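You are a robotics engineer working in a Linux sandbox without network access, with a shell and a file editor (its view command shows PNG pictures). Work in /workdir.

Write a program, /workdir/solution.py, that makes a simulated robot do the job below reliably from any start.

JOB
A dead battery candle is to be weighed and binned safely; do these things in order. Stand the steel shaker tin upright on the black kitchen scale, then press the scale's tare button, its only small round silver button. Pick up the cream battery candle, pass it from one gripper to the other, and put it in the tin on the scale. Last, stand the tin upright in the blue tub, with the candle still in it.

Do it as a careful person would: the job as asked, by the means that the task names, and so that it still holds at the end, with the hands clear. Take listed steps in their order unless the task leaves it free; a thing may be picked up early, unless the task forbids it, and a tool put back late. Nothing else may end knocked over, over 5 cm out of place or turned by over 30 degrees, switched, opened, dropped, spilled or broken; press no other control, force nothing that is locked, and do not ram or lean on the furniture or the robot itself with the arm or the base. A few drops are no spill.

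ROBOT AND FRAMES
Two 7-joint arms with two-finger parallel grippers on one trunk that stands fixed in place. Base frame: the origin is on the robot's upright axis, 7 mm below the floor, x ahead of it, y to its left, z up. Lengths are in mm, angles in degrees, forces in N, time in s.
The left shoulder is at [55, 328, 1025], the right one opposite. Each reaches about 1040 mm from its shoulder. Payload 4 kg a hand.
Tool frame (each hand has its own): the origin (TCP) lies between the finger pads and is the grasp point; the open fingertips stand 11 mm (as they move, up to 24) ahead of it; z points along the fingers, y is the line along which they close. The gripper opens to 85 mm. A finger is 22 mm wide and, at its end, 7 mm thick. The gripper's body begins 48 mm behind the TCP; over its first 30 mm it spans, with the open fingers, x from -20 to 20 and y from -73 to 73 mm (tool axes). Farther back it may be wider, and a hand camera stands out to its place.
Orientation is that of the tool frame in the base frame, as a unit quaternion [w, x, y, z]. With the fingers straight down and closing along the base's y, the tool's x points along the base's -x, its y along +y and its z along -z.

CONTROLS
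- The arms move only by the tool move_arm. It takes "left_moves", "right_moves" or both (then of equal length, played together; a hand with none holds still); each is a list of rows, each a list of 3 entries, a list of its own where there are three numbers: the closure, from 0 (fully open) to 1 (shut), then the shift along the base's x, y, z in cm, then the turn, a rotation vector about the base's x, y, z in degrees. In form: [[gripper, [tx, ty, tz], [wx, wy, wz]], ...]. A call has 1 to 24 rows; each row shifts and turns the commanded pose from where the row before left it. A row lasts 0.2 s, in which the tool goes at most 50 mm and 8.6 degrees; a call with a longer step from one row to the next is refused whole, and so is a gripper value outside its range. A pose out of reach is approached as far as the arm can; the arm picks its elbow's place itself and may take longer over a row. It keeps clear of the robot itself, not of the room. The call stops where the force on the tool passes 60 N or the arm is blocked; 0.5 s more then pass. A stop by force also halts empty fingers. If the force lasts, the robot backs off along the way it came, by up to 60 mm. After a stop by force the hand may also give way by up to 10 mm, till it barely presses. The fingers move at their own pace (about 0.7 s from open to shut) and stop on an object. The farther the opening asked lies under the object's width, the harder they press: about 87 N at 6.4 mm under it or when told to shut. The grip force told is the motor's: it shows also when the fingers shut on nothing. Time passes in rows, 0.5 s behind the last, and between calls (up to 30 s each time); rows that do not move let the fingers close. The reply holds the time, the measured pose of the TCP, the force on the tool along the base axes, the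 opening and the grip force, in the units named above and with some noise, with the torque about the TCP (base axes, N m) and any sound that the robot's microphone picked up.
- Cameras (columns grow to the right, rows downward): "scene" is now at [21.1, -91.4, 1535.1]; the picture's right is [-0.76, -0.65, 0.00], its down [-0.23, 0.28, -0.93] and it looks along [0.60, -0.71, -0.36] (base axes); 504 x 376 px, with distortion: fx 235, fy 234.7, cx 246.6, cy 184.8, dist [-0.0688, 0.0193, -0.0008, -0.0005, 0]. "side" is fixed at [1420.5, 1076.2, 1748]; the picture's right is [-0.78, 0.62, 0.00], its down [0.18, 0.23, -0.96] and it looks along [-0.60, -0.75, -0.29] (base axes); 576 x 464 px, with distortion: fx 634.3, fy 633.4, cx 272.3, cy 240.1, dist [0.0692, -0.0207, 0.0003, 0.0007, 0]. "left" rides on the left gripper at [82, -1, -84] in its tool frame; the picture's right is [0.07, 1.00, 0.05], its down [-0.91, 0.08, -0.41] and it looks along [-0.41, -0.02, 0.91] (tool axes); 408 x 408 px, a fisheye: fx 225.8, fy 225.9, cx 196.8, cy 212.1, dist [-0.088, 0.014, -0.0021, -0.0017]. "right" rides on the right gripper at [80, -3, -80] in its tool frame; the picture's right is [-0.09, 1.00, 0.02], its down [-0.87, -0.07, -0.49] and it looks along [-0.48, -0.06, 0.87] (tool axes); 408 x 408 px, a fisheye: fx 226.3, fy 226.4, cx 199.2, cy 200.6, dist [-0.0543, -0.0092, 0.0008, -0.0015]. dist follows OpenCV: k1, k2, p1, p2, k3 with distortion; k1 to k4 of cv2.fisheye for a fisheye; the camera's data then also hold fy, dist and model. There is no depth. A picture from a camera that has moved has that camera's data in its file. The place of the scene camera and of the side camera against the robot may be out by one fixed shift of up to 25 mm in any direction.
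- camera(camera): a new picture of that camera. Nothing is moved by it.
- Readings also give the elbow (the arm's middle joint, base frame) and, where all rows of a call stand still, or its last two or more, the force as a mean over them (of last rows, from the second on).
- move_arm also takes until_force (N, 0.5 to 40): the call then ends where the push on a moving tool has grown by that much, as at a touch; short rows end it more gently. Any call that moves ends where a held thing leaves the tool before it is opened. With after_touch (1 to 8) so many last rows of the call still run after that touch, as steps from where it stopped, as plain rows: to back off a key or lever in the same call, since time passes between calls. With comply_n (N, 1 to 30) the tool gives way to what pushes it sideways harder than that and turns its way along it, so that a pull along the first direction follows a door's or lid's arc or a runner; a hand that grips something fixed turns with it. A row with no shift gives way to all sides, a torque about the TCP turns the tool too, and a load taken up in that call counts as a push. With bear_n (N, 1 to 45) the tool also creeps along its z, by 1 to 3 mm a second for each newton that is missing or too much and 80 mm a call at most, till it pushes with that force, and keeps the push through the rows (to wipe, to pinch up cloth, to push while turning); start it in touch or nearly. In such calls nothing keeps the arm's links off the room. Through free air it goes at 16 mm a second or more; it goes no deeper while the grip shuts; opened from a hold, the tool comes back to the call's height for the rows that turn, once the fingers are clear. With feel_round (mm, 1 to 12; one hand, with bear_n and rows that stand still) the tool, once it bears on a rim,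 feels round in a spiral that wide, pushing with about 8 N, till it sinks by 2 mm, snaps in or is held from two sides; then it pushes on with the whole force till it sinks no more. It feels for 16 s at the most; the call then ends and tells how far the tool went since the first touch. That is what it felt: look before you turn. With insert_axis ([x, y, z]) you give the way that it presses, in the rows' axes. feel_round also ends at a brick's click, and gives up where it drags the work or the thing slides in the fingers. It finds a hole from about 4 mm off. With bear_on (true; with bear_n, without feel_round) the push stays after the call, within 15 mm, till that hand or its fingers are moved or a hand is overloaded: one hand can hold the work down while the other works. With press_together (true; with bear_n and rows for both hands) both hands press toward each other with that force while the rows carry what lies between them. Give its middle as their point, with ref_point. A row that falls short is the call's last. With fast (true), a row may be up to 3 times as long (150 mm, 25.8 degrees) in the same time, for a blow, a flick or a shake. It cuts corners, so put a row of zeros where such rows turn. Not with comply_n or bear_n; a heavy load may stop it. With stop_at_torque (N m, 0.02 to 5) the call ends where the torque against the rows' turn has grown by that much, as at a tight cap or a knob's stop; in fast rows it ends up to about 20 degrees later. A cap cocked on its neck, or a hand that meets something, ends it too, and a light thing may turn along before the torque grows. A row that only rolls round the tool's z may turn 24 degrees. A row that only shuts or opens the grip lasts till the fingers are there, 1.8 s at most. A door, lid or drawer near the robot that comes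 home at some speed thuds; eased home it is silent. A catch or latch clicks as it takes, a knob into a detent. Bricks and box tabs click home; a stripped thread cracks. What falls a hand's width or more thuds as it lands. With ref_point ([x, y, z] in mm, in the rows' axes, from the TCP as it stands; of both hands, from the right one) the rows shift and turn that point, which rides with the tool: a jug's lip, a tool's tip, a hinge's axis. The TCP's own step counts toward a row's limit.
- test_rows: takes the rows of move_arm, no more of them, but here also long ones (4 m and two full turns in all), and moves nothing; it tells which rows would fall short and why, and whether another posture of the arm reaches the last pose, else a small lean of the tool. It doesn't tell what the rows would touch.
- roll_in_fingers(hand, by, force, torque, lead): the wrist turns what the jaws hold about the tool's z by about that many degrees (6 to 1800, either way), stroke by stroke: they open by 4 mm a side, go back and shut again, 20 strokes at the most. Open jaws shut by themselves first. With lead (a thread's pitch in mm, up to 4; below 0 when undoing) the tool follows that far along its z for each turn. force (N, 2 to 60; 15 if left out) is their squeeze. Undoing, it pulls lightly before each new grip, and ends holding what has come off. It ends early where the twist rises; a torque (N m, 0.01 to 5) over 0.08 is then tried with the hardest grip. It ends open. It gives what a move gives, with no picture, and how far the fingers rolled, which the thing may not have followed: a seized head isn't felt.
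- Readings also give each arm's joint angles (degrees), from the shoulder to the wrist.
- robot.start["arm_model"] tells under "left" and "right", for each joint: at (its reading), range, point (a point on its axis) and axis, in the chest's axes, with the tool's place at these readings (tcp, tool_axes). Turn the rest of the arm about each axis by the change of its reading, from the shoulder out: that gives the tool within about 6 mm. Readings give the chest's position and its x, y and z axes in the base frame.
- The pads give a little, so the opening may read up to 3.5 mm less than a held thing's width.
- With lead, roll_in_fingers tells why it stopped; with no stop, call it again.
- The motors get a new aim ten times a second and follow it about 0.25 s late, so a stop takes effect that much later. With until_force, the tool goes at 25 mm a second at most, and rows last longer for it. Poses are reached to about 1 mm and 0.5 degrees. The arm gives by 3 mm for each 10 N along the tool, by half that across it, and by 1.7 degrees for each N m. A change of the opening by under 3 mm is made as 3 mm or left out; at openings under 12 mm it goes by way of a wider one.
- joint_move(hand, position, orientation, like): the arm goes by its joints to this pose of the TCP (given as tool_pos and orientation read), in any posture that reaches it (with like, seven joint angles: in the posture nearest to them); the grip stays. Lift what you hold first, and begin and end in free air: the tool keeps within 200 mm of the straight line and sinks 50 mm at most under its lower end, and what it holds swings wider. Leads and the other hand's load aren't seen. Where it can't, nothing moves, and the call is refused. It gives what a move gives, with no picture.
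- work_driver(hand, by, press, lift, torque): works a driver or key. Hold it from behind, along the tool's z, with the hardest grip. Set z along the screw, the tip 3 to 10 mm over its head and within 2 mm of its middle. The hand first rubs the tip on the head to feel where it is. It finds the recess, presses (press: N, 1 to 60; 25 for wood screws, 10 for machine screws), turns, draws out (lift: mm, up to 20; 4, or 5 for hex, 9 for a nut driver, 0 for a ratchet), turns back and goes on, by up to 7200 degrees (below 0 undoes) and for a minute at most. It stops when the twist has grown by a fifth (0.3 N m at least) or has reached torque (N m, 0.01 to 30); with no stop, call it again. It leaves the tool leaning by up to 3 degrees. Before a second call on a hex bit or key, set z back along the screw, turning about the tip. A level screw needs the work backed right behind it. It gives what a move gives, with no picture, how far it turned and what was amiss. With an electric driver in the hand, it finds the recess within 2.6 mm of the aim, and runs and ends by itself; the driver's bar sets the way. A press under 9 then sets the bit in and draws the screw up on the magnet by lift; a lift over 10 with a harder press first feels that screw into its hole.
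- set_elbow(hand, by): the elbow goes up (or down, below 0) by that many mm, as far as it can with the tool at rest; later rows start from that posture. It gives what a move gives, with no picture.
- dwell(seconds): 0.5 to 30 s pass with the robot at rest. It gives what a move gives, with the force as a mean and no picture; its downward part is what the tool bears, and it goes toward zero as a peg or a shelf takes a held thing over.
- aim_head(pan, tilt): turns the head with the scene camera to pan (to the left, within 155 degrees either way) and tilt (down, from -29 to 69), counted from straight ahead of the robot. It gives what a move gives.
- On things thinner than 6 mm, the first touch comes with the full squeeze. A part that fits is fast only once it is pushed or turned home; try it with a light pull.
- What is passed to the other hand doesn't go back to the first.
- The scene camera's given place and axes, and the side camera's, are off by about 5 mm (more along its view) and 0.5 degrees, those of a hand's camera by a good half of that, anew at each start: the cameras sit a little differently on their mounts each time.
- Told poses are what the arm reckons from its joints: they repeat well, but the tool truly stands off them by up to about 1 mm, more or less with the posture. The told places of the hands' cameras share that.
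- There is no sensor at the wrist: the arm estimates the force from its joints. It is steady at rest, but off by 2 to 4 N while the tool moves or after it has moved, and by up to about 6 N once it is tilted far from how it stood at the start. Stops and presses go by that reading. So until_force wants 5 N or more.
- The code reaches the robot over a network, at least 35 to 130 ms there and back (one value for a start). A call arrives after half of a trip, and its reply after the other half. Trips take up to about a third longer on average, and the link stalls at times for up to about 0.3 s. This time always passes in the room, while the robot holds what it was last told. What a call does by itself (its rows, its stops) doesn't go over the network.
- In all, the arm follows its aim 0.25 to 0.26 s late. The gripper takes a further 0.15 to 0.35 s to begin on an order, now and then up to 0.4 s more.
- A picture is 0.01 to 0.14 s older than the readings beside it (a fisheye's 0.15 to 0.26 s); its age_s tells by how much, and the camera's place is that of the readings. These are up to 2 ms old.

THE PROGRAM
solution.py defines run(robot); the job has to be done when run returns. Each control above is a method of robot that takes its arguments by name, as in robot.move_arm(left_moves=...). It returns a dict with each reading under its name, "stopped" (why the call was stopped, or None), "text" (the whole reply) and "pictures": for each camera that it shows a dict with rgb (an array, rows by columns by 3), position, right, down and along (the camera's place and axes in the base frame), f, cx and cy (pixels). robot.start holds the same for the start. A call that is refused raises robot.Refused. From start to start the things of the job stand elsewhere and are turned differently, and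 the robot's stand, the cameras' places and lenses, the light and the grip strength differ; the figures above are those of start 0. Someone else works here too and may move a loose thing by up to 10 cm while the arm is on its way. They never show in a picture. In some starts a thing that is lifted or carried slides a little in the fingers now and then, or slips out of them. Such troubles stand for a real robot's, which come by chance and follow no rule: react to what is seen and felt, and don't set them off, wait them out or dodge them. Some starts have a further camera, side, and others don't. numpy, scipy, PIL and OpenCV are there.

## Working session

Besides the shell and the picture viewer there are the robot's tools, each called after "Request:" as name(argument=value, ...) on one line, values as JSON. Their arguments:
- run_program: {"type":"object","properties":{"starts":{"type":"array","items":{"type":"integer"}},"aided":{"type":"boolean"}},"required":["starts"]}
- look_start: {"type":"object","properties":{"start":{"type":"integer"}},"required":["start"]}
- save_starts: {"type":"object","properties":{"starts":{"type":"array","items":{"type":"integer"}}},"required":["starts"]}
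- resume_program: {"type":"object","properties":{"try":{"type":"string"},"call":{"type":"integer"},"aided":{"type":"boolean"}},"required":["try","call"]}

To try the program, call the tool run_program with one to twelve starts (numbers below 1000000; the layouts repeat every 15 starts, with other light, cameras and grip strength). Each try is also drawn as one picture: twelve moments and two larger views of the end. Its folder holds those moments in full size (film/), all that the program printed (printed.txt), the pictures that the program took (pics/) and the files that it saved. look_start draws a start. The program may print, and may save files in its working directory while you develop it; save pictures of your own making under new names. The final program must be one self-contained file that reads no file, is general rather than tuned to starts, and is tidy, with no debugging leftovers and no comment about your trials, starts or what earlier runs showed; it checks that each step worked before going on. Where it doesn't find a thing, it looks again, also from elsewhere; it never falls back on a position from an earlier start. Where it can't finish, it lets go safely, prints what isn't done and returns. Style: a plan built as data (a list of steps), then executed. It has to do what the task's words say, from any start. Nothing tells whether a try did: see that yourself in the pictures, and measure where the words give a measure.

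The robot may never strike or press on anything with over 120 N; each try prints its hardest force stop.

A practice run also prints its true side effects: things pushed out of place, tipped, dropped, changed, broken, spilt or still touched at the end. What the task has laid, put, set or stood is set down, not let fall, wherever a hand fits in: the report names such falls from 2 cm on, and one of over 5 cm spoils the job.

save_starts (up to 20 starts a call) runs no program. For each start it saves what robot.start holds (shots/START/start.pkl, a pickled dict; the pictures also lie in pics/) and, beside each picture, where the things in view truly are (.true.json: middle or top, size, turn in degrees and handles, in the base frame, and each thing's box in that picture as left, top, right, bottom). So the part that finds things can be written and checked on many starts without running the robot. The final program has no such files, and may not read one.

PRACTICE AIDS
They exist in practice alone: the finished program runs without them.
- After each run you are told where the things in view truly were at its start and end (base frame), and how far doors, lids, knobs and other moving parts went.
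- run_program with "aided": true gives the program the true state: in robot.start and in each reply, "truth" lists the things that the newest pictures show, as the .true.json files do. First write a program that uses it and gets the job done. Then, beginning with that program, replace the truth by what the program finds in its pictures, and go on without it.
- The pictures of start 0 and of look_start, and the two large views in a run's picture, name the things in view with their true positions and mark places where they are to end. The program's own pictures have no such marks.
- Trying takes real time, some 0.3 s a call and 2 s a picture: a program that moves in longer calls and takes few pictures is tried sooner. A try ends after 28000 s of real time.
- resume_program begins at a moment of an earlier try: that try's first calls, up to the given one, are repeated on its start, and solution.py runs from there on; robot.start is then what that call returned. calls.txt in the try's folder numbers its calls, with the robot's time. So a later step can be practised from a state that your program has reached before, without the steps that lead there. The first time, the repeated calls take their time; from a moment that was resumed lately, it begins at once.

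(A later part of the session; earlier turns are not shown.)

Request:
run_program(starts=[30,31,32,33,34,35,36,37,38,40,41,43], aided=true)

```text
start 30: the program ran to its end; ended at 420 s after 332 calls; force stops 0; side effects: none; picture: runs/010_start30/film.png
truly, at the start (base frame, mm): small shaker tin middle [428.0, -933.0, 1147.0], turned 160.0 degrees; kitchen scale pan top [504.0, -756.0, 1098.0], turned -149.0 degrees; kitchen scale tare button middle [398.0, -692.0, 1099.0], slid to -0.0 (shut 0.0, open 2.0); battery candle middle [684.0, -413.0, 1121.0], turned 61.0 degrees; first candle button middle [693.0, -418.0, 1140.0], slid to -0.0 (shut 0.0, open 3.0); kitchen scale middle [494.0, -740.0, 1088.0], turned -149.0 degrees
truly, at the end (base frame, mm): small shaker tin middle [515.0, -776.0, 1166.0], turned -179.0 degrees; kitchen scale pan top [504.0, -756.0, 1098.0], turned -149.0 degrees; kitchen scale tare button middle [398.0, -692.0, 1099.0], slid to -0.0 (shut 0.0, open 2.0); battery candle middle [511.0, -775.0, 1144.0], turned -18.0 degrees; first candle button middle [507.0, -784.0, 1163.0], slid to -0.0 (shut 0.0, open 3.0); kitchen scale middle [494.0, -740.0, 1088.0], turned -149.0 degrees; bitters bottle middle [639.0, -883.0, 1158.0], turned -138.0 degrees; bitters bottle middle [577.0, -941.0, 1158.0], turned -100.0 degrees; bitters bottle middle [732.0, -866.0, 1158.0], turned -75.0 degrees; syrup bottle middle [416.0, -1048.0, 1210.0], turned -156.0 degrees; bitters bottle middle [704.0, -937.0, 1158.0], turned -114.0 degrees; bitters bottle middle [804.0, -743.0, 1158.0], turned -115.0 degrees; syrup bottle middle [509.0, -1097.0, 1210.0], turned -69.0 degrees; bitters bottle middle [875.0, -767.0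, 1158.0], turned -51.0 degrees; three sided menu stand middle [885.0, -601.0, 1186.0], turned -67.0 degrees
truly, parts that move: kitchen scale tare button slides from 0 (shut) to 2 (open) mm: -0 at the start, -0 to 1.6 on the way, -0 at the end; first candle button slides from 0 (shut) to 3 (open) mm: -0 at the start, -0 to -0 on the way, -0 at the end
Trying to stand the tin in the blue tub: the tin is no longer seen where it was
Trying to stand the tin in the blue tub: the tin is no longer seen where it was
Trying to stand the tin in the blue tub: the tin is no longer seen where it was
Trying to stand the tin in the blue tub: the tin is no longer seen where it was
Trying to stand the tin in the blue tub: the tin is no longer seen where it was
Not done: stand the tin in the blue tub; take the hands clear 5 steps 332 calls 71 pics 420.0 s

start 31: the program ran to its end; ended at 313 s after 227 calls; force stops 0; side effects: none; picture: runs/010_start31/film.png
truly, at the start (base frame, mm): small shaker tin middle [877.0, -306.0, 1030.0], turned 170.0 degrees; kitchen scale pan top [988.0, -86.0, 985.0], turned -95.0 degrees; kitchen scale tare button middle [885.0, -128.0, 986.0], slid to -0.0 (shut 0.0, open 2.0); battery candle middle [919.0, 327.0, 1006.0], turned 43.0 degrees; blue tub top [951.0, -588.0, 972.0], turned 117.0 degrees
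truly, at the end (base frame, mm): small shaker tin middle [927.0, -583.0, 1034.0], turned 150.0 degrees; kitchen scale pan top [988.0, -86.0, 985.0], turned -95.0 degrees; kitchen scale tare button middle [885.0, -128.0, 986.0], slid to -0.0 (shut 0.0, open 2.0); battery candle middle [923.0, -582.0, 1014.0], turned -59.0 degrees; blue tub top [951.0, -588.0, 972.0], turned 117.0 degrees
truly, parts that move: kitchen scale tare button slides from 0 (shut) to 2 (open) mm: -0 at the start, -0 to 0.3 on the way, -0 at the end; first candle button slides from 0 (shut) to 3 (open) mm: -0 at the start, -0 to -0 on the way, -0 at the end
 7 steps 227 calls 48 pics 312.5 s

start 32: the program ran to its end; ended at 229 s after 180 calls; force stops 0; side effects: none; picture: runs/010_start32/film.png
truly, at the start (base frame, mm): small shaker tin middle [781.0, -393.0, 1105.0], turned 142.0 degrees; kitchen scale pan top [855.0, -195.0, 1056.0], turned -70.0 degrees; kitchen scale tare button middle [774.0, -284.0, 1057.0], slid to -0.0 (shut 0.0, open 2.0); battery candle middle [773.0, -2.0, 1079.0], turned -61.0 degrees; kitchen scale middle [838.0, -201.0, 1047.0], turned -70.0 degrees; first candle button middle [764.0, -7.0, 1098.0], slid to -0.0 (shut 0.0, open 3.0); blue tub middle [807.0, -629.0, 1074.0], turned 120.0 degrees
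truly, at the end (base frame, mm): small shaker tin middle [786.0, -394.0, 1105.0], turned 141.0 degrees; kitchen scale pan top [855.0, -195.0, 1056.0], turned -70.0 degrees; kitchen scale tare button middle [774.0, -284.0, 1057.0], slid to -0.0 (shut 0.0, open 2.0); battery candle middle [773.0, -2.0, 1079.0], turned -61.0 degrees; blue tub top [807.0, -629.0, 1042.0], turned 120.0 degrees; kitchen scale middle [838.0, -201.0, 1047.0], turned -70.0 degrees; syrup bottle middle [997.0, -482.0, 1166.0], turned -85.0 degrees; bitters bottle middle [1000.0, -328.0, 1115.0], turned -66.0 degrees; blue tub middle [807.0, -629.0, 1074.0], turned 120.0 degrees; first candle button middle [764.0, -7.0, 1098.0], slid to -0.0 (shut 0.0, open 3.0); syrup bottle middle [989.0, -699.0, 1166.0], turned -44.0 degrees; bitters bottle middle [1006.0, -108.0, 1115.0], turned -7.0 degrees; syrup bottle middle [1163.0, -457.0, 1166.0], turned 2.0 degrees; bitters bottle middle [1102.0, -182.0, 1115.0], turned -19.0 degrees
truly, parts that move: kitchen scale tare button slides from 0 (shut) to 2 (open) mm: -0 at the start, -0 to -0 on the way, -0 at the end; first candle button slides from 0 (shut) to 3 (open) mm: -0 at the start, -0 to -0 on the way, -0 at the end
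Trying to stand the tin on the scale: the tin is no longer seen where it was
Trying to stand the tin on the scale: the tin is no longer seen where it was
Trying to stand the tin on the scale: the tin is no longer seen where it was
Trying to stand the tin on the scale: the tin is no longer seen where it was
Trying to stand the tin on the scale: the tin is no longer seen where it was
Not done: stand the tin on the scale; press the tare button; pick up the candle and pass it to the other hand; put the candle in the tin; stand the tin in the blue tub; take the hands clear 1 steps 180 calls 44 pics 228.9 s

start 33: the program ran to its end; ended at 330 s after 227 calls; force stops 0; side effects: none; picture: runs/010_start33/film.png
truly, at the start (base frame, mm): small shaker tin middle [795.0, -448.0, 1165.0], turned 165.0 degrees; kitchen scale pan top [872.0, -248.0, 1115.0], turned -107.0 degrees; kitchen scale tare button middle [749.0, -273.0, 1116.0], slid to -0.0 (shut 0.0, open 2.0); battery candle middle [880.0, 174.0, 1138.0], turned 93.0 degrees
truly, at the end (base frame, mm): small shaker tin middle [822.0, -657.0, 1169.0], turned 143.0 degrees; kitchen scale pan top [872.0, -248.0, 1115.0], turned -107.0 degrees; kitchen scale tare button middle [749.0, -273.0, 1116.0], slid to -0.0 (shut 0.0, open 2.0); battery candle middle [823.0, -658.0, 1147.0], turned -12.0 degrees; first candle button middle [821.0, -668.0, 1167.0], slid to -0.0 (shut 0.0, open 3.0); blue tub middle [833.0, -663.0, 1133.0], turned 105.0 degrees
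truly, parts that move: kitchen scale tare button slides from 0 (shut) to 2 (open) mm: -0 at the start, -0 to 1 on the way, -0 at the end; first candle button slides from 0 (shut) to 3 (open) mm: -0 at the start, -0 to -0 on the way, -0 at the end
 7 steps 227 calls 48 pics 329.7 s

start 34: the program ran to its end; ended at 304 s after 227 calls; force stops 0; side effects: none; picture: runs/010_start34/film.png
truly, at the start (base frame, mm): small shaker tin middle [929.0, -260.0, 998.0], turned 36.0 degrees; kitchen scale pan top [898.0, -67.0, 954.0], turned -83.0 degrees; kitchen scale tare button middle [809.0, -129.0, 955.0], slid to -0.0 (shut 0.0, open 2.0); battery candle middle [929.0, 107.0, 975.0], turned 104.0 degrees; blue tub top [894.0, -395.0, 941.0], turned -92.0 degrees
truly, at the end (base frame, mm): small shaker tin middle [890.0, -394.0, 1002.0], turned 26.0 degrees; kitchen scale pan top [898.0, -67.0, 954.0], turned -83.0 degrees; kitchen scale tare button middle [809.0, -129.0, 955.0], slid to -0.0 (shut 0.0, open 2.0); battery candle middle [889.0, -390.0, 982.0], turned 27.0 degrees; blue tub top [894.0, -395.0, 941.0], turned -92.0 degrees
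truly, parts that move: kitchen scale tare button slides from 0 (shut) to 2 (open) mm: -0 at the start, -0 to 0.8 on the way, -0 at the end; first candle button slides from 0 (shut) to 3 (open) mm: -0 at the start, -0 to -0 on the way, -0 at the end
 7 steps 227 calls 48 pics 304.4 s

start 35: the program ran to its end; ended at 321 s after 237 calls; force stops 0; side effects: none; picture: runs/010_start35/film.png
truly, at the start (base frame, mm): small shaker tin middle [808.0, -386.0, 1002.0], turned -29.0 degrees; kitchen scale pan top [848.0, -182.0, 959.0], turned -96.0 degrees; kitchen scale tare button middle [747.0, -222.0, 960.0], slid to -0.0 (shut 0.0, open 2.0); battery candle middle [941.0, 63.0, 979.0], turned -87.0 degrees; blue tub top [816.0, -590.0, 946.0], turned 151.0 degrees
truly, at the end (base frame, mm): small shaker tin middle [819.0, -591.0, 1006.0], turned -38.0 degrees; kitchen scale pan top [848.0, -182.0, 959.0], turned -96.0 degrees; kitchen scale tare button middle [747.0, -222.0, 960.0], slid to -0.0 (shut 0.0, open 2.0); battery candle middle [815.0, -590.0, 987.0], turned 175.0 degrees; blue tub top [816.0, -590.0, 946.0], turned 151.0 degrees; first candle button middle [816.0, -581.0, 1004.0], slid to -0.0 (shut 0.0, open 3.0); blue tub middle [816.0, -590.0, 975.0], turned 151.0 degrees
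truly, parts that move: kitchen scale tare button slides from 0 (shut) to 2 (open) mm: -0 at the start, -0 to -0 on the way, -0 at the end; first candle button slides from 0 (shut) to 3 (open) mm: -0 at the start, -0 to -0 on the way, -0 at the end
 7 steps 237 calls 48 pics 320.6 s

start 36: the program ran to its end; ended at 454 s after 333 calls; force stops 0; side effects: bar tin tipped; bar tin was dropped, not set down; picture: runs/010_start36/film.png
truly, at the start (base frame, mm): small shaker tin middle [911.0, -362.0, 1153.0], turned -53.0 degrees; kitchen scale pan top [993.0, -100.0, 1103.0], turned -100.0 degrees; kitchen scale tare button middle [873.0, -138.0, 1104.0], slid to -0.0 (shut 0.0, open 2.0); battery candle middle [950.0, 386.0, 1126.0], turned -92.0 degrees
truly, at the end (base frame, mm): small shaker tin middle [1036.0, -377.0, 1120.0], turned 22.0 degrees; kitchen scale pan top [993.0, -100.0, 1103.0], turned -100.0 degrees; kitchen scale tare button middle [873.0, -138.0, 1104.0], slid to -0.0 (shut 0.0, open 2.0); battery candle middle [950.0, 386.0, 1126.0], turned -92.0 degrees; blue tub top [930.0, -603.0, 1088.0], turned 9.0 degrees
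truly, parts that move: kitchen scale tare button slides from 0 (shut) to 2 (open) mm: -0 at the start, -0 to -0 on the way, -0 at the end; first candle button slides from 0 (shut) to 3 (open) mm: -0 at the start, -0 to -0 on the way, -0 at the end
Trying to stand the tin on the scale: the right arm was stopped: stopped in row 5 (right hand): the held thing left the tool; the commanded pose is now the measured one
While letting go: the tin has left the right hand
Trying to stand the tin on the scale: the tin is not to be seen standing anywhere
Trying to stand the tin on the scale: the tin is not to be seen standing anywhere
Trying to stand the tin on the scale: the tin is not to be seen standing anywhere
Trying to stand the tin on the scale: the tin is not to be seen standing anywhere
Not done: stand the tin on the scale; press the tare button; pick up the candle and pass it to the other hand; put the candle in the tin; stand the tin in the blue tub; take the hands clear 1 steps 333 calls 100 pics 453.7 s

start 37: the program ran to its end; ended at 292 s after 227 calls; force stops 0; side effects: none; picture: runs/010_start37/film.png
truly, at the start (base frame, mm): small shaker tin middle [837.0, -399.0, 1007.0], turned 99.0 degrees; kitchen scale pan top [812.0, -231.0, 964.0], turned -97.0 degrees; kitchen scale tare button middle [710.0, -269.0, 965.0], slid to -0.0 (shut 0.0, open 2.0); battery candle middle [790.0, 140.0, 984.0], turned -130.0 degrees
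truly, at the end (base frame, mm): small shaker tin middle [802.0, -645.0, 1011.0], turned 81.0 degrees; kitchen scale pan top [812.0, -231.0, 964.0], turned -97.0 degrees; kitchen scale tare button middle [710.0, -269.0, 965.0], slid to -0.0 (shut 0.0, open 2.0); battery candle middle [799.0, -645.0, 991.0], turned 133.0 degrees; blue tub top [803.0, -646.0, 951.0], turned -23.0 degrees; first candle button middle [806.0, -639.0, 1008.0], slid to -0.0 (shut 0.0, open 3.0); blue tub middle [803.0, -646.0, 979.0], turned -23.0 degrees; three sided menu stand middle [941.0, 175.0, 1042.0], turned 40.0 degrees
truly, parts that move: kitchen scale tare button slides from 0 (shut) to 2 (open) mm: -0 at the start, -0 to 0.1 on the way, -0 at the end; first candle button slides from 0 (shut) to 3 (open) mm: -0 at the start, -0 to -0 on the way, -0 at the end
 7 steps 227 calls 48 pics 292.4 s

start 38: the program ran to its end; ended at 340 s after 258 calls; force stops 0; side effects: none; picture: runs/010_start38/film.png
truly, at the start (base frame, mm): small shaker tin middle [784.0, -309.0, 1121.0], turned -68.0 degrees; kitchen scale pan top [904.0, -94.0, 1072.0], turned -92.0 degrees; kitchen scale tare button middle [794.0, -146.0, 1073.0], slid to -0.0 (shut 0.0, open 2.0); battery candle middle [953.0, 258.0, 1095.0], turned -116.0 degrees
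truly, at the end (base frame, mm): small shaker tin middle [902.0, -656.0, 1125.0], turned -97.0 degrees; kitchen scale pan top [904.0, -94.0, 1072.0], turned -92.0 degrees; kitchen scale tare button middle [794.0, -146.0, 1073.0], slid to -0.0 (shut 0.0, open 2.0); battery candle middle [899.0, -653.0, 1103.0], turned 136.0 degrees; first candle button middle [906.0, -646.0, 1122.0], slid to -0.0 (shut 0.0, open 3.0)
truly, parts that move: kitchen scale tare button slides from 0 (shut) to 2 (open) mm: -0 at the start, -0 to -0 on the way, -0 at the end; first candle button slides from 0 (shut) to 3 (open) mm: -0 at the start, -0 to -0 on the way, -0 at the end
Trying to pick up the candle and pass it to the other hand: the candle is no longer seen where it was 7 steps 258 calls 51 pics 340.1 s

start 40: the program ran to its end; ended at 290 s after 229 calls; force stops 0; side effects: none; picture: runs/010_start40/film.png
truly, at the start (base frame, mm): small shaker tin middle [811.0, -414.0, 1031.0], turned -41.0 degrees; kitchen scale pan top [836.0, -200.0, 987.0], turned -97.0 degrees; kitchen scale tare button middle [732.0, -240.0, 988.0], slid to -0.0 (shut 0.0, open 2.0); battery candle middle [730.0, 82.0, 1008.0], turned -147.0 degrees; blue tub top [777.0, -785.0, 974.0], turned -7.0 degrees
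truly, at the end (base frame, mm): small shaker tin middle [769.0, -781.0, 1035.0], turned -67.0 degrees; kitchen scale pan top [836.0, -200.0, 987.0], turned -97.0 degrees; kitchen scale tare button middle [732.0, -240.0, 988.0], slid to -0.0 (shut 0.0, open 2.0); battery candle middle [770.0, -777.0, 1015.0], turned 105.0 degrees; blue tub top [777.0, -785.0, 974.0], turned -7.0 degrees; blue tub middle [777.0, -785.0, 1003.0], turned -7.0 degrees
truly, parts that move: kitchen scale tare button slides from 0 (shut) to 2 (open) mm: -0 at the start, -0 to 0.1 on the way, -0 at the end; first candle button slides from 0 (shut) to 3 (open) mm: -0 at the start, -0 to -0 on the way, -0 at the end
 7 steps 229 calls 48 pics 289.8 s

start 41: the program ran to its end; ended at 209 s after 180 calls; force stops 0; side effects: none; picture: runs/010_start41/film.png
truly, at the start (base frame, mm): small shaker tin middle [832.0, -435.0, 1015.0], turned 73.0 degrees; kitchen scale pan top [859.0, -219.0, 970.0], turned -83.0 degrees; kitchen scale tare button middle [769.0, -282.0, 971.0], slid to -0.0 (shut 0.0, open 2.0); battery candle middle [860.0, 143.0, 991.0], turned 143.0 degrees
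truly, at the end (base frame, mm): small shaker tin middle [832.0, -435.0, 1015.0], turned 73.0 degrees; kitchen scale pan top [859.0, -219.0, 970.0], turned -83.0 degrees; kitchen scale tare button middle [769.0, -282.0, 971.0], slid to -0.0 (shut 0.0, open 2.0); battery candle middle [860.0, 143.0, 991.0], turned 143.0 degrees; blue tub top [864.0, -601.0, 957.0], turned 177.0 degrees; blue tub middle [864.0, -601.0, 986.0], turned 177.0 degrees; syrup bottle middle [1031.0, -510.0, 1071.0], turned -55.0 degrees; kitchen scale middle [843.0, -221.0, 962.0], turned -83.0 degrees; syrup bottle middle [1099.0, -389.0, 1071.0], turned -60.0 degrees; syrup bottle middle [1014.0, -660.0, 1071.0], turned -54.0 degrees; bitters bottle middle [1001.0, -203.0, 1024.0], turned -3.0 degrees; bitters bottle middle [1059.0, -267.0, 1024.0], turned 13.0 degrees; syrup bottle middle [1105.0, -644.0, 1071.0], turned -78.0 degrees; bitters bottle middle [1095.0, -203.0, 1024.0], turned -81.0 degrees; bitters bottle middle [983.0, -83.0, 1024.0], turned -70.0 degrees; syrup bottle middle [1088.0, -735.0, 1071.0], turned -73.0 degrees
truly, parts that move: kitchen scale tare button slides from 0 (shut) to 2 (open) mm: -0 at the start, -0 to -0 on the way, -0 at the end; first candle button slides from 0 (shut) to 3 (open) mm: -0 at the start, -0 to -0 on the way, -0 at the end
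Trying to stand the tin on the scale: the tin is no longer seen where it was
Trying to stand the tin on the scale: the tin is no longer seen where it was
Trying to stand the tin on the scale: the tin is no longer seen where it was
Trying to stand the tin on the scale: the tin is no longer seen where it was
Trying to stand the tin on the scale: the tin is no longer seen where it was
Not done: stand the tin on the scale; press the tare button; pick up the candle and pass it to the other hand; put the candle in the tin; stand the tin in the blue tub; take the hands clear 1 steps 180 calls 44 pics 208.9 s

start 43: the program ran to its end; ended at 294 s after 227 calls; force stops 0; side effects: none; picture: runs/010_start43/film.png
truly, at the start (base frame, mm): small shaker tin middle [827.0, -275.0, 992.0], turned -144.0 degrees; kitchen scale pan top [883.0, -71.0, 949.0], turned -78.0 degrees; battery candle middle [865.0, 255.0, 969.0], turned 79.0 degrees; blue tub top [867.0, -530.0, 936.0], turned -14.0 degrees
truly, at the end (base frame, mm): small shaker tin middle [861.0, -527.0, 996.0], turned -162.0 degrees; kitchen scale pan top [883.0, -71.0, 949.0], turned -78.0 degrees; battery candle middle [863.0, -528.0, 977.0], turned -30.0 degrees; blue tub top [867.0, -530.0, 936.0], turned -14.0 degrees; blue tub middle [867.0, -530.0, 965.0], turned -14.0 degrees
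truly, parts that move: kitchen scale tare button slides from 0 (shut) to 2 (open) mm: -0 at the start, -0 to 1.7 on the way, -0 at the end; first candle button slides from 0 (shut) to 3 (open) mm: -0 at the start, -0 to -0 on the way, -0 at the end
 7 steps 227 calls 48 pics 294.2 s
```

```bash
cd /workdir; ls; ls dev; wc -l dev/p*.py; cat dev/p1_view.py
```

```text
dev
pics
runs
shots
solution.py
start0
v
aided1.py
aided2.py
aided3.py
aided4.py
build.sh
cal1.py
cal2.py
cam.py
data.py
events.py
g2.py
grip_geom.py
iksim.py
kin.py
lib0.py
m1.py
p1_view.py
p2_things.py
p3_robot.py
p4_steps.py
p9_dev.py
sheet.py
slides.py
summ.py
t1.py
t2.py
t3.py
t4.py
t5.py
t6.py
t7.py
tv.py
  209 dev/p1_view.py
  198 dev/p2_things.py
  313 dev/p3_robot.py
  335 dev/p4_steps.py
   47 dev/p9_dev.py
 1102 total
"""Weigh a dead battery candle in a shaker tin and stand the tin in the blue tub.

Things are found by fitting simple shape models to several pictures at once. The job itself is the
list PLAN at the end of this file; every step looks before it acts and checks its own result.
Lengths are in mm, angles in degrees and forces in N, all in the base frame unless said otherwise.
"""
from collections import namedtuple
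from functools import cached_property

import cv2
import numpy as np
from scipy.spatial.transform import Rotation

UP = np.array([0.0, 0.0, 1.0])


# ------------------------------------------------------------------------------------- geometry

def heading(yaw):
    """Level unit vector(s) at the given yaw."""
    angle = np.radians(yaw)
    return np.stack([np.cos(angle), np.sin(angle), 0 * angle], -1)


def yaw_of(vector):
    return np.degrees(np.arctan2(vector[..., 1], vector[..., 0]))


def level_distance(a, b):
    return float(np.hypot(a[0] - b[0], a[1] - b[1]))


def grid(*axes):
    """Every combination of the given values, one to a row."""
    return np.stack(np.meshgrid(*axes, indexing="ij"), -1).reshape(-1, len(axes)).astype(float)


def tool_axes(yaw, pitch):
    """Tool frame with the fingers heading along yaw, dipped by pitch, and the camera on top."""
    dip = np.radians(pitch)
    z = heading(yaw) * np.cos(dip) - UP * np.sin(dip)
    y = heading(yaw - 90)
    return np.column_stack([np.cross(y, z), y, z])


def climb(score, start, spread, rounds, samples=64):
    """Maximise a batched score with a cloud of samples that follows the ridge; gives the best row and its score."""
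    random = np.random.default_rng(0)
    weights = np.log(samples / 4 + 0.5) - np.log(np.arange(samples // 4) + 1)
    weights /= weights.sum()
    best = middle = np.array(start, float)
    drift, covariance = 0 * best, np.diag(np.square(spread, dtype=float))
    for _ in range(rounds):
        trials = random.multivariate_normal(middle, covariance, samples)
        trials[::3] += 2 * drift
        trials[0], trials[1] = best, middle
        scores = score(trials)
        elite = trials[np.argsort(-scores)[:len(weights)]]
        steps = elite - middle
        drift = 0.6 * drift + weights @ steps
        covariance = 0.4 * covariance + 0.7 * (weights * steps.T) @ steps + 0.1 * np.outer(drift, drift)
        best, middle = elite[0], weights @ elite
    return best, float(scores.max())


def ranked(score, trials):
    """The rows of trials, best first."""
    scores = np.concatenate([score(part) for part in np.array_split(trials, len(trials) // 2000 + 1)])
    return trials[np.argsort(-scores)]


def evidence(values, unit):
    """Mean vote of probes, each between -1 and 1; hidden probes (NaN) don't vote."""
    return np.nan_to_num(values / (np.abs(values) + unit)).mean(-1)


# ------------------------------------------------------------------------------------- pictures

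class View:
    """A picture with its camera. Its maps can be probed at points in space; hidden parts give NaN."""

    def __init__(self, picture, shift=0.0, blockers=(), subject=None):
        self.picture = picture
        self.eye = np.array(picture["position"], float) + shift
        self.axes = np.array([picture[name] for name in ("right", "down", "along")], float)
        # A near subject is judged more coarsely, so that the tolerance stays about a millimetre.
        self.coarse = 1.0 if subject is None else float(np.clip(250 / np.linalg.norm(subject - self.eye), 1, 2.2))
        rgb = cv2.GaussianBlur(np.asarray(picture["rgb"], np.float32), (0, 0), 0.7 * self.coarse)
        self.log = np.log(rgb + 12)
        hidden = np.zeros(rgb.shape[:2], np.uint8)
        if picture["model"] == "fisheye":
            rows, columns = np.indices(hidden.shape)
            radius = np.hypot(columns - picture["cx"], rows - picture["cy"])
            hidden[radius > np.percentile(radius[rgb.mean(2) > 25], 99.9) - 5] = 1
        for points in blockers:
            ahead = points[(points - self.eye) @ self.axes[2] > 0.2 * np.linalg.norm(points - self.eye, axis=1)]
            if len(ahead) > 2:
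                outline = np.clip(self.project(ahead), -2000, 2000).round().astype(np.int32)
                cv2.fillConvexPoly(hidden, cv2.convexHull(outline), 1)
        self.veil = np.where(hidden, np.nan, 0).astype(np.float32)

    def project(self, points):
        picture, k = self.picture, [float(value) for value in self.picture["dist"]]
        local = ((points - self.eye).reshape(-1, 3) @ self.axes.T).astype(np.float32)
        x, y, z = local.T.reshape(3, *points.shape[:-1])
        if picture["model"] == "fisheye":
            radius = np.sqrt(x * x + y * y) + 1e-6
            angle = np.arctan2(radius, z)
            square = angle * angle
            gain = angle * (1 + square * (k[0] + square * (k[1] + square * (k[2] + square * k[3])))) / radius
            u, v = x * gain, y * gain
        else:
            z = np.maximum(z, 0.4 * np.sqrt(x * x + y * y) + 1e-6)
            x, y = x / z, y / z
            square = x * x + y * y
            gain = 1 + square * (k[0] + square * (k[1] + square * k[4]))
            u = x * gain + 2 * k[2] * x * y + k[3] * (square + 2 * x * x)
            v = y * gain + 2 * k[3] * x * y + k[2] * (square + 2 * y * y)
        return np.stack([u * picture["f"] + picture["cx"], v * picture["fy"] + picture["cy"]], -1)

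    @cached_property
    def light(self):
        return self.log.mean(2) + self.veil

    @cached_property
    def warmth(self):
        return cv2.GaussianBlur(self.log[..., 0] - self.log[..., 2], (0, 0), 1.0) + self.veil

    @cached_property
    def blue(self):
        excess = self.log[..., 2] - self.log[..., :2].max(2)
        return np.clip((excess - 0.2) / 0.15, -1, 1) + self.veil

    @cached_property
    def grain(self):
        """Direction (as a doubled angle) and clearness of the edges and lines at each pixel."""
        du = cv2.Sobel(self.log, cv2.CV_32F, 1, 0, scale=self.coarse / 8)
        dv = cv2.Sobel(self.log, cv2.CV_32F, 0, 1, scale=self.coarse / 8)
        uu, vv, uv = (cv2.GaussianBlur(p.mean(2), (0, 0), 1.2 * self.coarse) for p in (du * du, dv * dv, du * dv))
        strength = np.sqrt(uu + vv) + 1e-6
        return np.dstack([uu - vv, 2 * uv]) / (strength * (strength + 0.05) + self.veil)[..., None]

    @staticmethod
    def read(image, pixels):
        flat = pixels.reshape(-1, 2).astype(np.float32)
        padded = np.pad(flat, ((0, -len(flat) % 1024), (0, 0))).reshape(-1, 1024, 2)
        values = cv2.remap(image, padded, None, cv2.INTER_LINEAR, borderValue=(np.nan,) * 4)
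        return values.reshape(-1, *image.shape[2:])[:len(flat)].reshape(pixels.shape[:-1] + image.shape[2:])

    def at(self, image, points):
        return self.read(image, self.project(points))

    def shows(self, points):
        """The share of the points that is in plain view."""
        return np.isfinite(self.at(self.veil, points)).mean(-1)

    def trace(self, points, tangents):
        """Pixels of an outline, and unit normals toward the left of its direction of travel."""
        pixels = self.project(points)
        along = self.project(points + tangents) - pixels
        along /= np.hypot(along[..., :1], along[..., 1:]) + 1e-6
        return pixels, np.stack([along[..., 1], -along[..., 0]], -1)

    def contrast(self, image, points, tangents, gap):
        """Inside minus outside across an outline that runs anticlockwise as the camera sees it."""
        pixels, inward = self.trace(points, tangents)
        step = gap * self.coarse * inward
        return self.read(image, pixels + step) - self.read(image, pixels - step)

    def follows(self, points, tangents):
        """How well edges or lines of any colour follow an outline, from -1 to 1."""
        pixels, normal = self.trace(points, tangents)
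        grain, u, v = self.read(self.grain, pixels), normal[..., 0], normal[..., 1]
        return np.nan_to_num(grain[..., 0] * (u * u - v * v) + grain[..., 1] * 2 * u * v).mean(-1)


LINK_HOLES = np.array([[17.7, side * y, z] for side in (-1, 1) for y, z in ((30.25, -56.6), (24.5, -63.35))])


def mount_error(picture, position, axes):
    """How far a hand's camera sits off its told place (tool axes), from the holes in the open fingers."""
    view = View(picture)
    light = cv2.GaussianBlur(view.log.mean(2), (0, 0), 1.0)
    ring = cv2.circle(np.zeros((13, 13), np.uint8), (6, 6), 6, 1)
    pits = cv2.erode(light, ring) - light

    def score(shifts):
        return evidence(view.at(pits, position + (LINK_HOLES - shifts[:, None]) @ axes.T), 0.3)

    span = np.arange(-7, 7.1, 0.5)
    shift, quality = climb(score, ranked(score, grid(span, span, 1.5 * span))[0], [0.3] * 3, rounds=5)
    return shift if quality > 0.3 else None


def fingertip(opening):
    """How far the fingertips stand ahead of the TCP; they swing forward as they close."""
    return np.sqrt(57.5 ** 2 - (opening / 2 - 5.5) ** 2) - 33


def gripper_parts(opening):
    """Convex clouds of points (tool axes) that together cover the gripper."""
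    tip, half, steps = fingertip(opening), opening / 2, np.linspace(0, 1, 5)
    parts = [np.vstack([grid([-15, 30], -32 + 64 * steps, [-63]), grid([-38, 38], [-38, 38], [-100])])]
    for side in (-1, 1):
        pad = grid([-12, 12], [half - 1.5, half + 12], tip - 42 * steps)
        links = np.vstack([grid([-8, 20], half + 1 + 31 * steps, [tip - 40]),
                           grid([-15, 20], 5 + 65 * steps, [-85, -100])])
        parts += [pad * [1, side, 1], links * [1, side, 1]]
    return parts
```

```bash
cd /workdir; cat dev/p2_things.py
```

```text
# --------------------------------------------------------------------------------------- things
# The pose of a thing is a row (x, y, height of its foot, size factor, yaw).

def turned(poses, vectors):
    ahead, left = heading(poses[:, None, 4]), heading(poses[:, None, 4] + 90)
    return vectors[..., :1] * ahead + vectors[..., 1:2] * left + vectors[..., 2:] * UP


def placed(poses, points):
    """Points of a model, for each of the poses."""
    return poses[:, None, :3] + poses[:, None, 3:4] * turned(poses, np.asarray(points, float))


def spot(pose, point):
    """One point of a model at one pose."""
    return placed(pose[None], [point])[0, 0]


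def circle(radius, height, count):
    """Points and tangents of a level circle."""
    angles = np.arange(count) * 360 / count
    return radius * heading(angles) + height * UP, heading(angles + 90)


def rectangle(middle, half_x, half_y, spacing, margin):
    """Points and tangents along the sides of a level rectangle, short of its corners by margin."""
    points, tangents = [], []
    for yaw, out, half in ((0, half_x, half_y), (90, half_y, half_x), (180, half_x, half_y), (270, half_y, half_x)):
        for along in np.linspace(margin - half, half - margin, int(2 * (half - margin) / spacing) + 1):
            points.append(middle + out * heading(yaw) + along * heading(yaw + 90))
            tangents.append(heading(yaw + 90))
    return np.array(points), np.array(tangents)


def outline_of(poses, outline):
    return placed(poses, outline[0]), turned(poses, outline[1])


def round_silhouette(view, poses, foot_radius, top_radius, height):
    """Outlines of an upright round body in a view: its two sides, the near foot and the far top."""
    eye = (view.eye - poses[:, :3]) / poses[:, 3:4]
    slope = (top_radius - foot_radius) / height
    facing = yaw_of(eye)[:, None]
    ratio = (foot_radius + slope * eye[:, 2:]) / (np.hypot(eye[:, :1], eye[:, 1:2]) + 1e-6)
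    limb = np.degrees(np.arccos(np.clip(ratio, -1, 1)))

    def surface(angles, heights):
        local = heading(angles) * (foot_radius + slope * heights) + heights * UP
        return poses[:, None, :3] + poses[:, None, 3:4] * local

    sign, arc = np.repeat([1, -1], 6), np.linspace(-0.9, 0.9, 10)
    side, near, far = facing + sign * limb, facing + arc * limb, facing + 180 + arc * (180 - limb)
    heights = np.tile(np.linspace(0.1, 0.9, 6), 2)[:, None] * height
    return ((surface(side, heights), sign[:, None] * (UP + slope * heading(side))),
            (surface(near, 0), heading(near + 90)), (surface(far, height), heading(far + 90)))


class Tub:
    """An open box, known by its blue silhouette."""
    name, spacing, yaws, shortlist, least = "blue tub", 20, range(0, 180, 15), 150, 0.4
    HALF, HEIGHT = (76, 116), 70
    RIM = rectangle(HEIGHT * UP, *HALF, 24, 4)
    SEAT, SEAT_HALF = 4.5 * UP, (44, 84)
    marks, focus = RIM[0], 40 * UP

    def hint(self, view, poses):
        inside = evidence(view.at(view.blue, placed(poses, circle(55, 45, 8)[0])), 0.1)
        return inside - evidence(view.at(view.blue, placed(poses, circle(190, 45, 6)[0])), 0.1)

    def match(self, view, poses, slack):
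        rim, tangents = outline_of(poses, self.RIM)
        faces_eye = ((view.eye - rim) * np.cross(tangents, UP)).sum(-1, keepdims=True) > 0
        edge = rim - faces_eye * poses[:, None, 3:4] * self.HEIGHT * UP
        steps = sum(view.contrast(view.blue, edge, tangents, gap * slack) for gap in (1, 3))
        return np.nan_to_num(steps).mean(-1) / 4


class Scale:
    """A black slab with a pale display, a logo and the tare button. Its origin is under the display."""
    name, spacing, yaws, shortlist, least = "scale", 8, range(0, 360, 10), 150, 0.33
    HEIGHT = 18
    BUTTON = np.array([55.5, 0, HEIGHT + 2])
    SEAT, SEAT_HALF = np.array([1, 104, HEIGHT]), (44, 41)
    BODY = rectangle(np.array([1, 86, HEIGHT]), 84, 109, 20, 18)
    DISPLAY = rectangle(HEIGHT * UP, 31.2, 13.2, 6, 3)
    LOGO = grid(np.arange(-17, 14, 6), [176], [HEIGHT])
    marks, focus = np.vstack([BODY[0], DISPLAY[0]]), np.array([0, 40, HEIGHT])

    def hint(self, view, poses):
        middle = view.at(view.light, placed(poses, circle(7, self.HEIGHT, 3)[0])).min(-1, keepdims=True)
        around = view.at(view.light, placed(poses, circle(42, self.HEIGHT, 10)[0]))
        brightest = -np.sort(-around, -1)[:, :3]
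        return np.maximum(evidence(middle - brightest, 0.3), -0.1)

    def match(self, view, poses, slack):
        body, display = outline_of(poses, self.BODY), outline_of(poses, self.DISPLAY)
        logo, before, behind = (view.at(view.light, placed(poses, self.LOGO + [0, y, 0])) for y in (0, -11, 11))
        slab = 0.55 * evidence(-view.contrast(view.warmth, *body, 2.5 * slack), 0.15) + 0.45 * view.follows(*body)
        pane = 0.75 * evidence(view.contrast(view.light, *display, 1.2 * slack), 0.5) + 0.25 * view.follows(*display)
        return 0.3 * (slab + pane + np.minimum(slab, pane)) + 0.1 * evidence(logo - np.maximum(before, behind), 0.3)


class Tin:
    """A tapered cup that mirrors its surroundings, known by the thin ring of its rim and by its sides."""
    name, spacing, yaws, shortlist, least = "tin", 3, [0], 1500, 0.35
    FOOT_RADIUS, RADIUS, HEIGHT = 27.5, 38, 130
    RIM = circle(RADIUS, HEIGHT - 1, 48)
    marks, focus = RIM[0], 110 * UP

    def hint(self, view, poses):
        return view.follows(*outline_of(poses, circle(self.RADIUS, self.HEIGHT - 1, 12)))

    def match(self, view, poses, slack):
        rim = outline_of(poses, self.RIM)
        pixels, inward = view.trace(*rim)
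        step = 2.5 * slack * view.coarse * inward
        on, inner, outer = (view.read(view.light, pixels + side * step) for side in (0, 1, -1))
        sides = round_silhouette(view, poses, self.FOOT_RADIUS, self.RADIUS, self.HEIGHT)[0]
        return (0.4 * view.follows(*rim) + 0.2 * view.follows(*sides)
                + 0.25 * evidence(on - inner, 0.3) + 0.15 * evidence(on - outer, 0.3))


class Candle:
    """A short cream cylinder, with its flame and its switch on top."""
    name, spacing, yaws, shortlist, least = "candle", 5, [0], 1500, 0.42
    RADIUS, HEIGHT = 21, 55
    WALL = grid([19], [-9, 0, 9], np.arange(10, 47, 4))
    marks, focus = np.vstack([circle(RADIUS, 0, 6)[0], circle(RADIUS, HEIGHT, 6)[0]]), 35 * UP

    def hint(self, view, poses):
        middle = view.at(view.light, placed(poses, grid([0], [0], [10, 30, 50]))).min(-1, keepdims=True)
        around = np.vstack([circle(65, 30, 6)[0], grid([0], [0], [105, 125])])
        brightest = -np.sort(-view.at(view.light, placed(poses, around)), -1)[:, :4]
        return np.maximum(evidence(middle - brightest, 0.3), -0.1)

    def match(self, view, poses, slack):
        parts = [0.6 * evidence(view.contrast(view.light, *part, 1.5 * slack), 0.3) + 0.4 * view.follows(*part)
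                 for part in round_silhouette(view, poses, self.RADIUS, self.RADIUS, self.HEIGHT)]
        eye = view.eye - poses[:, :3]
        wall = view.at(view.light, placed(np.column_stack([poses[:, :4], yaw_of(eye)]), self.WALL))
        wall = np.nan_to_num(wall).reshape(len(poses), 3, -1)
        bright = np.minimum(np.maximum.accumulate(wall, 2), np.maximum.accumulate(wall[..., ::-1], 2)[..., ::-1])
        lettering = (bright - wall).mean((1, 2))
        body = 0.6 * np.mean(parts, 0) + 0.4 * np.min(parts, 0) - np.minimum(3 * lettering, 0.3)
        from_side = np.clip(4 * np.hypot(eye[:, 0], eye[:, 1]) / np.abs(eye[:, 2]) - 1.2, 0, 1)
        return from_side * body + (1 - from_side) * parts[2]


TUB, SCALE, TIN, CANDLE = Tub(), Scale(), Tin(), Candle()


def fit(thing, views, pose, spread, slack=1.0, rounds=22):
    """The best pose near the given one, and how well it matches the views that show it."""
    spread = np.array(spread, float) * [1, 1, 1, 1, len(thing.yaws) > 1]
    pose, total = climb(lambda poses: sum(thing.match(view, poses, slack) for view in views), pose, spread, rounds)
    shown = sum(view.shows(placed(pose[None], thing.marks))[0] for view in views)
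    return pose, total / max(shown, 0.5 + 0.2 * len(views))


def search(thing, views, places, heights, size, doubt=0.0, guesses=()):
    """The best pose over the given places and heights, and its quality; doubt is how unsure the heights are."""
    trials = np.vstack([np.column_stack([places, np.tile([height, size, 0], (len(places), 1))]) for height in heights])
    trials = ranked(lambda poses: sum(thing.hint(view, poses) for view in views), trials)
    trials = (trials[:thing.shortlist, None] + grid([0], [0], [0], [0], thing.yaws)).reshape(-1, 5)
    trials = ranked(lambda poses: sum(thing.match(view, poses, 2.0) for view in views), trials)
    starts = list(guesses)
    while len(trials) and len(starts) < 5:
        starts.append(trials[0])
        trials = trials[np.linalg.norm(trials[:, :3] - trials[0, :3], axis=1) > 15]
    spread = np.array([thing.spacing / 2 + doubt, thing.spacing / 2 + doubt, doubt, 0, 5])
    starts = [fit(thing, views, start, spread, slack=2.0, rounds=5)[0] for start in starts]
    found = [fit(thing, views, start, spread / 2, rounds=5) for start in starts]
    search.all = sorted(found, key=lambda item: -item[1])  #DEV
    return fit(thing, views, max(found, key=lambda item: item[1])[0], spread / 3, rounds=10)


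def places_about(middle, radius, spacing):
    span = np.arange(-radius, radius + 1, spacing)
    offsets = grid(span, span)
    return middle[:2] + offsets[np.hypot(*offsets.T) <= radius]


def front_edge(views, places, height):
    """The counter's near edge, as the inward unit vector and how far along it the edge lies."""
    middle = np.append(np.mean(places, 0), height)

    def score(lines):
        inward, along = heading(lines[:, None, 0]), heading(lines[:, None, 0] - 90)
        points = middle - lines[:, None, 1:] * inward + np.linspace(-500, 500, 40)[:, None] * along
        total = sum(view.follows(points, along) + evidence(view.contrast(view.light, points, along, 4), 0.3)
                    for view in views)
        return total * (((places - middle[:2]) @ inward[:, 0, :2].T + lines[:, 1]).min(0) > 15)

    lines = grid(yaw_of(middle) + np.arange(-45, 45, 0.5), np.arange(20, 350, 4))
    (yaw, depth), _ = climb(score, ranked(score, lines)[0], [0.3, 2], 8)
    return heading(yaw), middle @ heading(yaw) - depth
```

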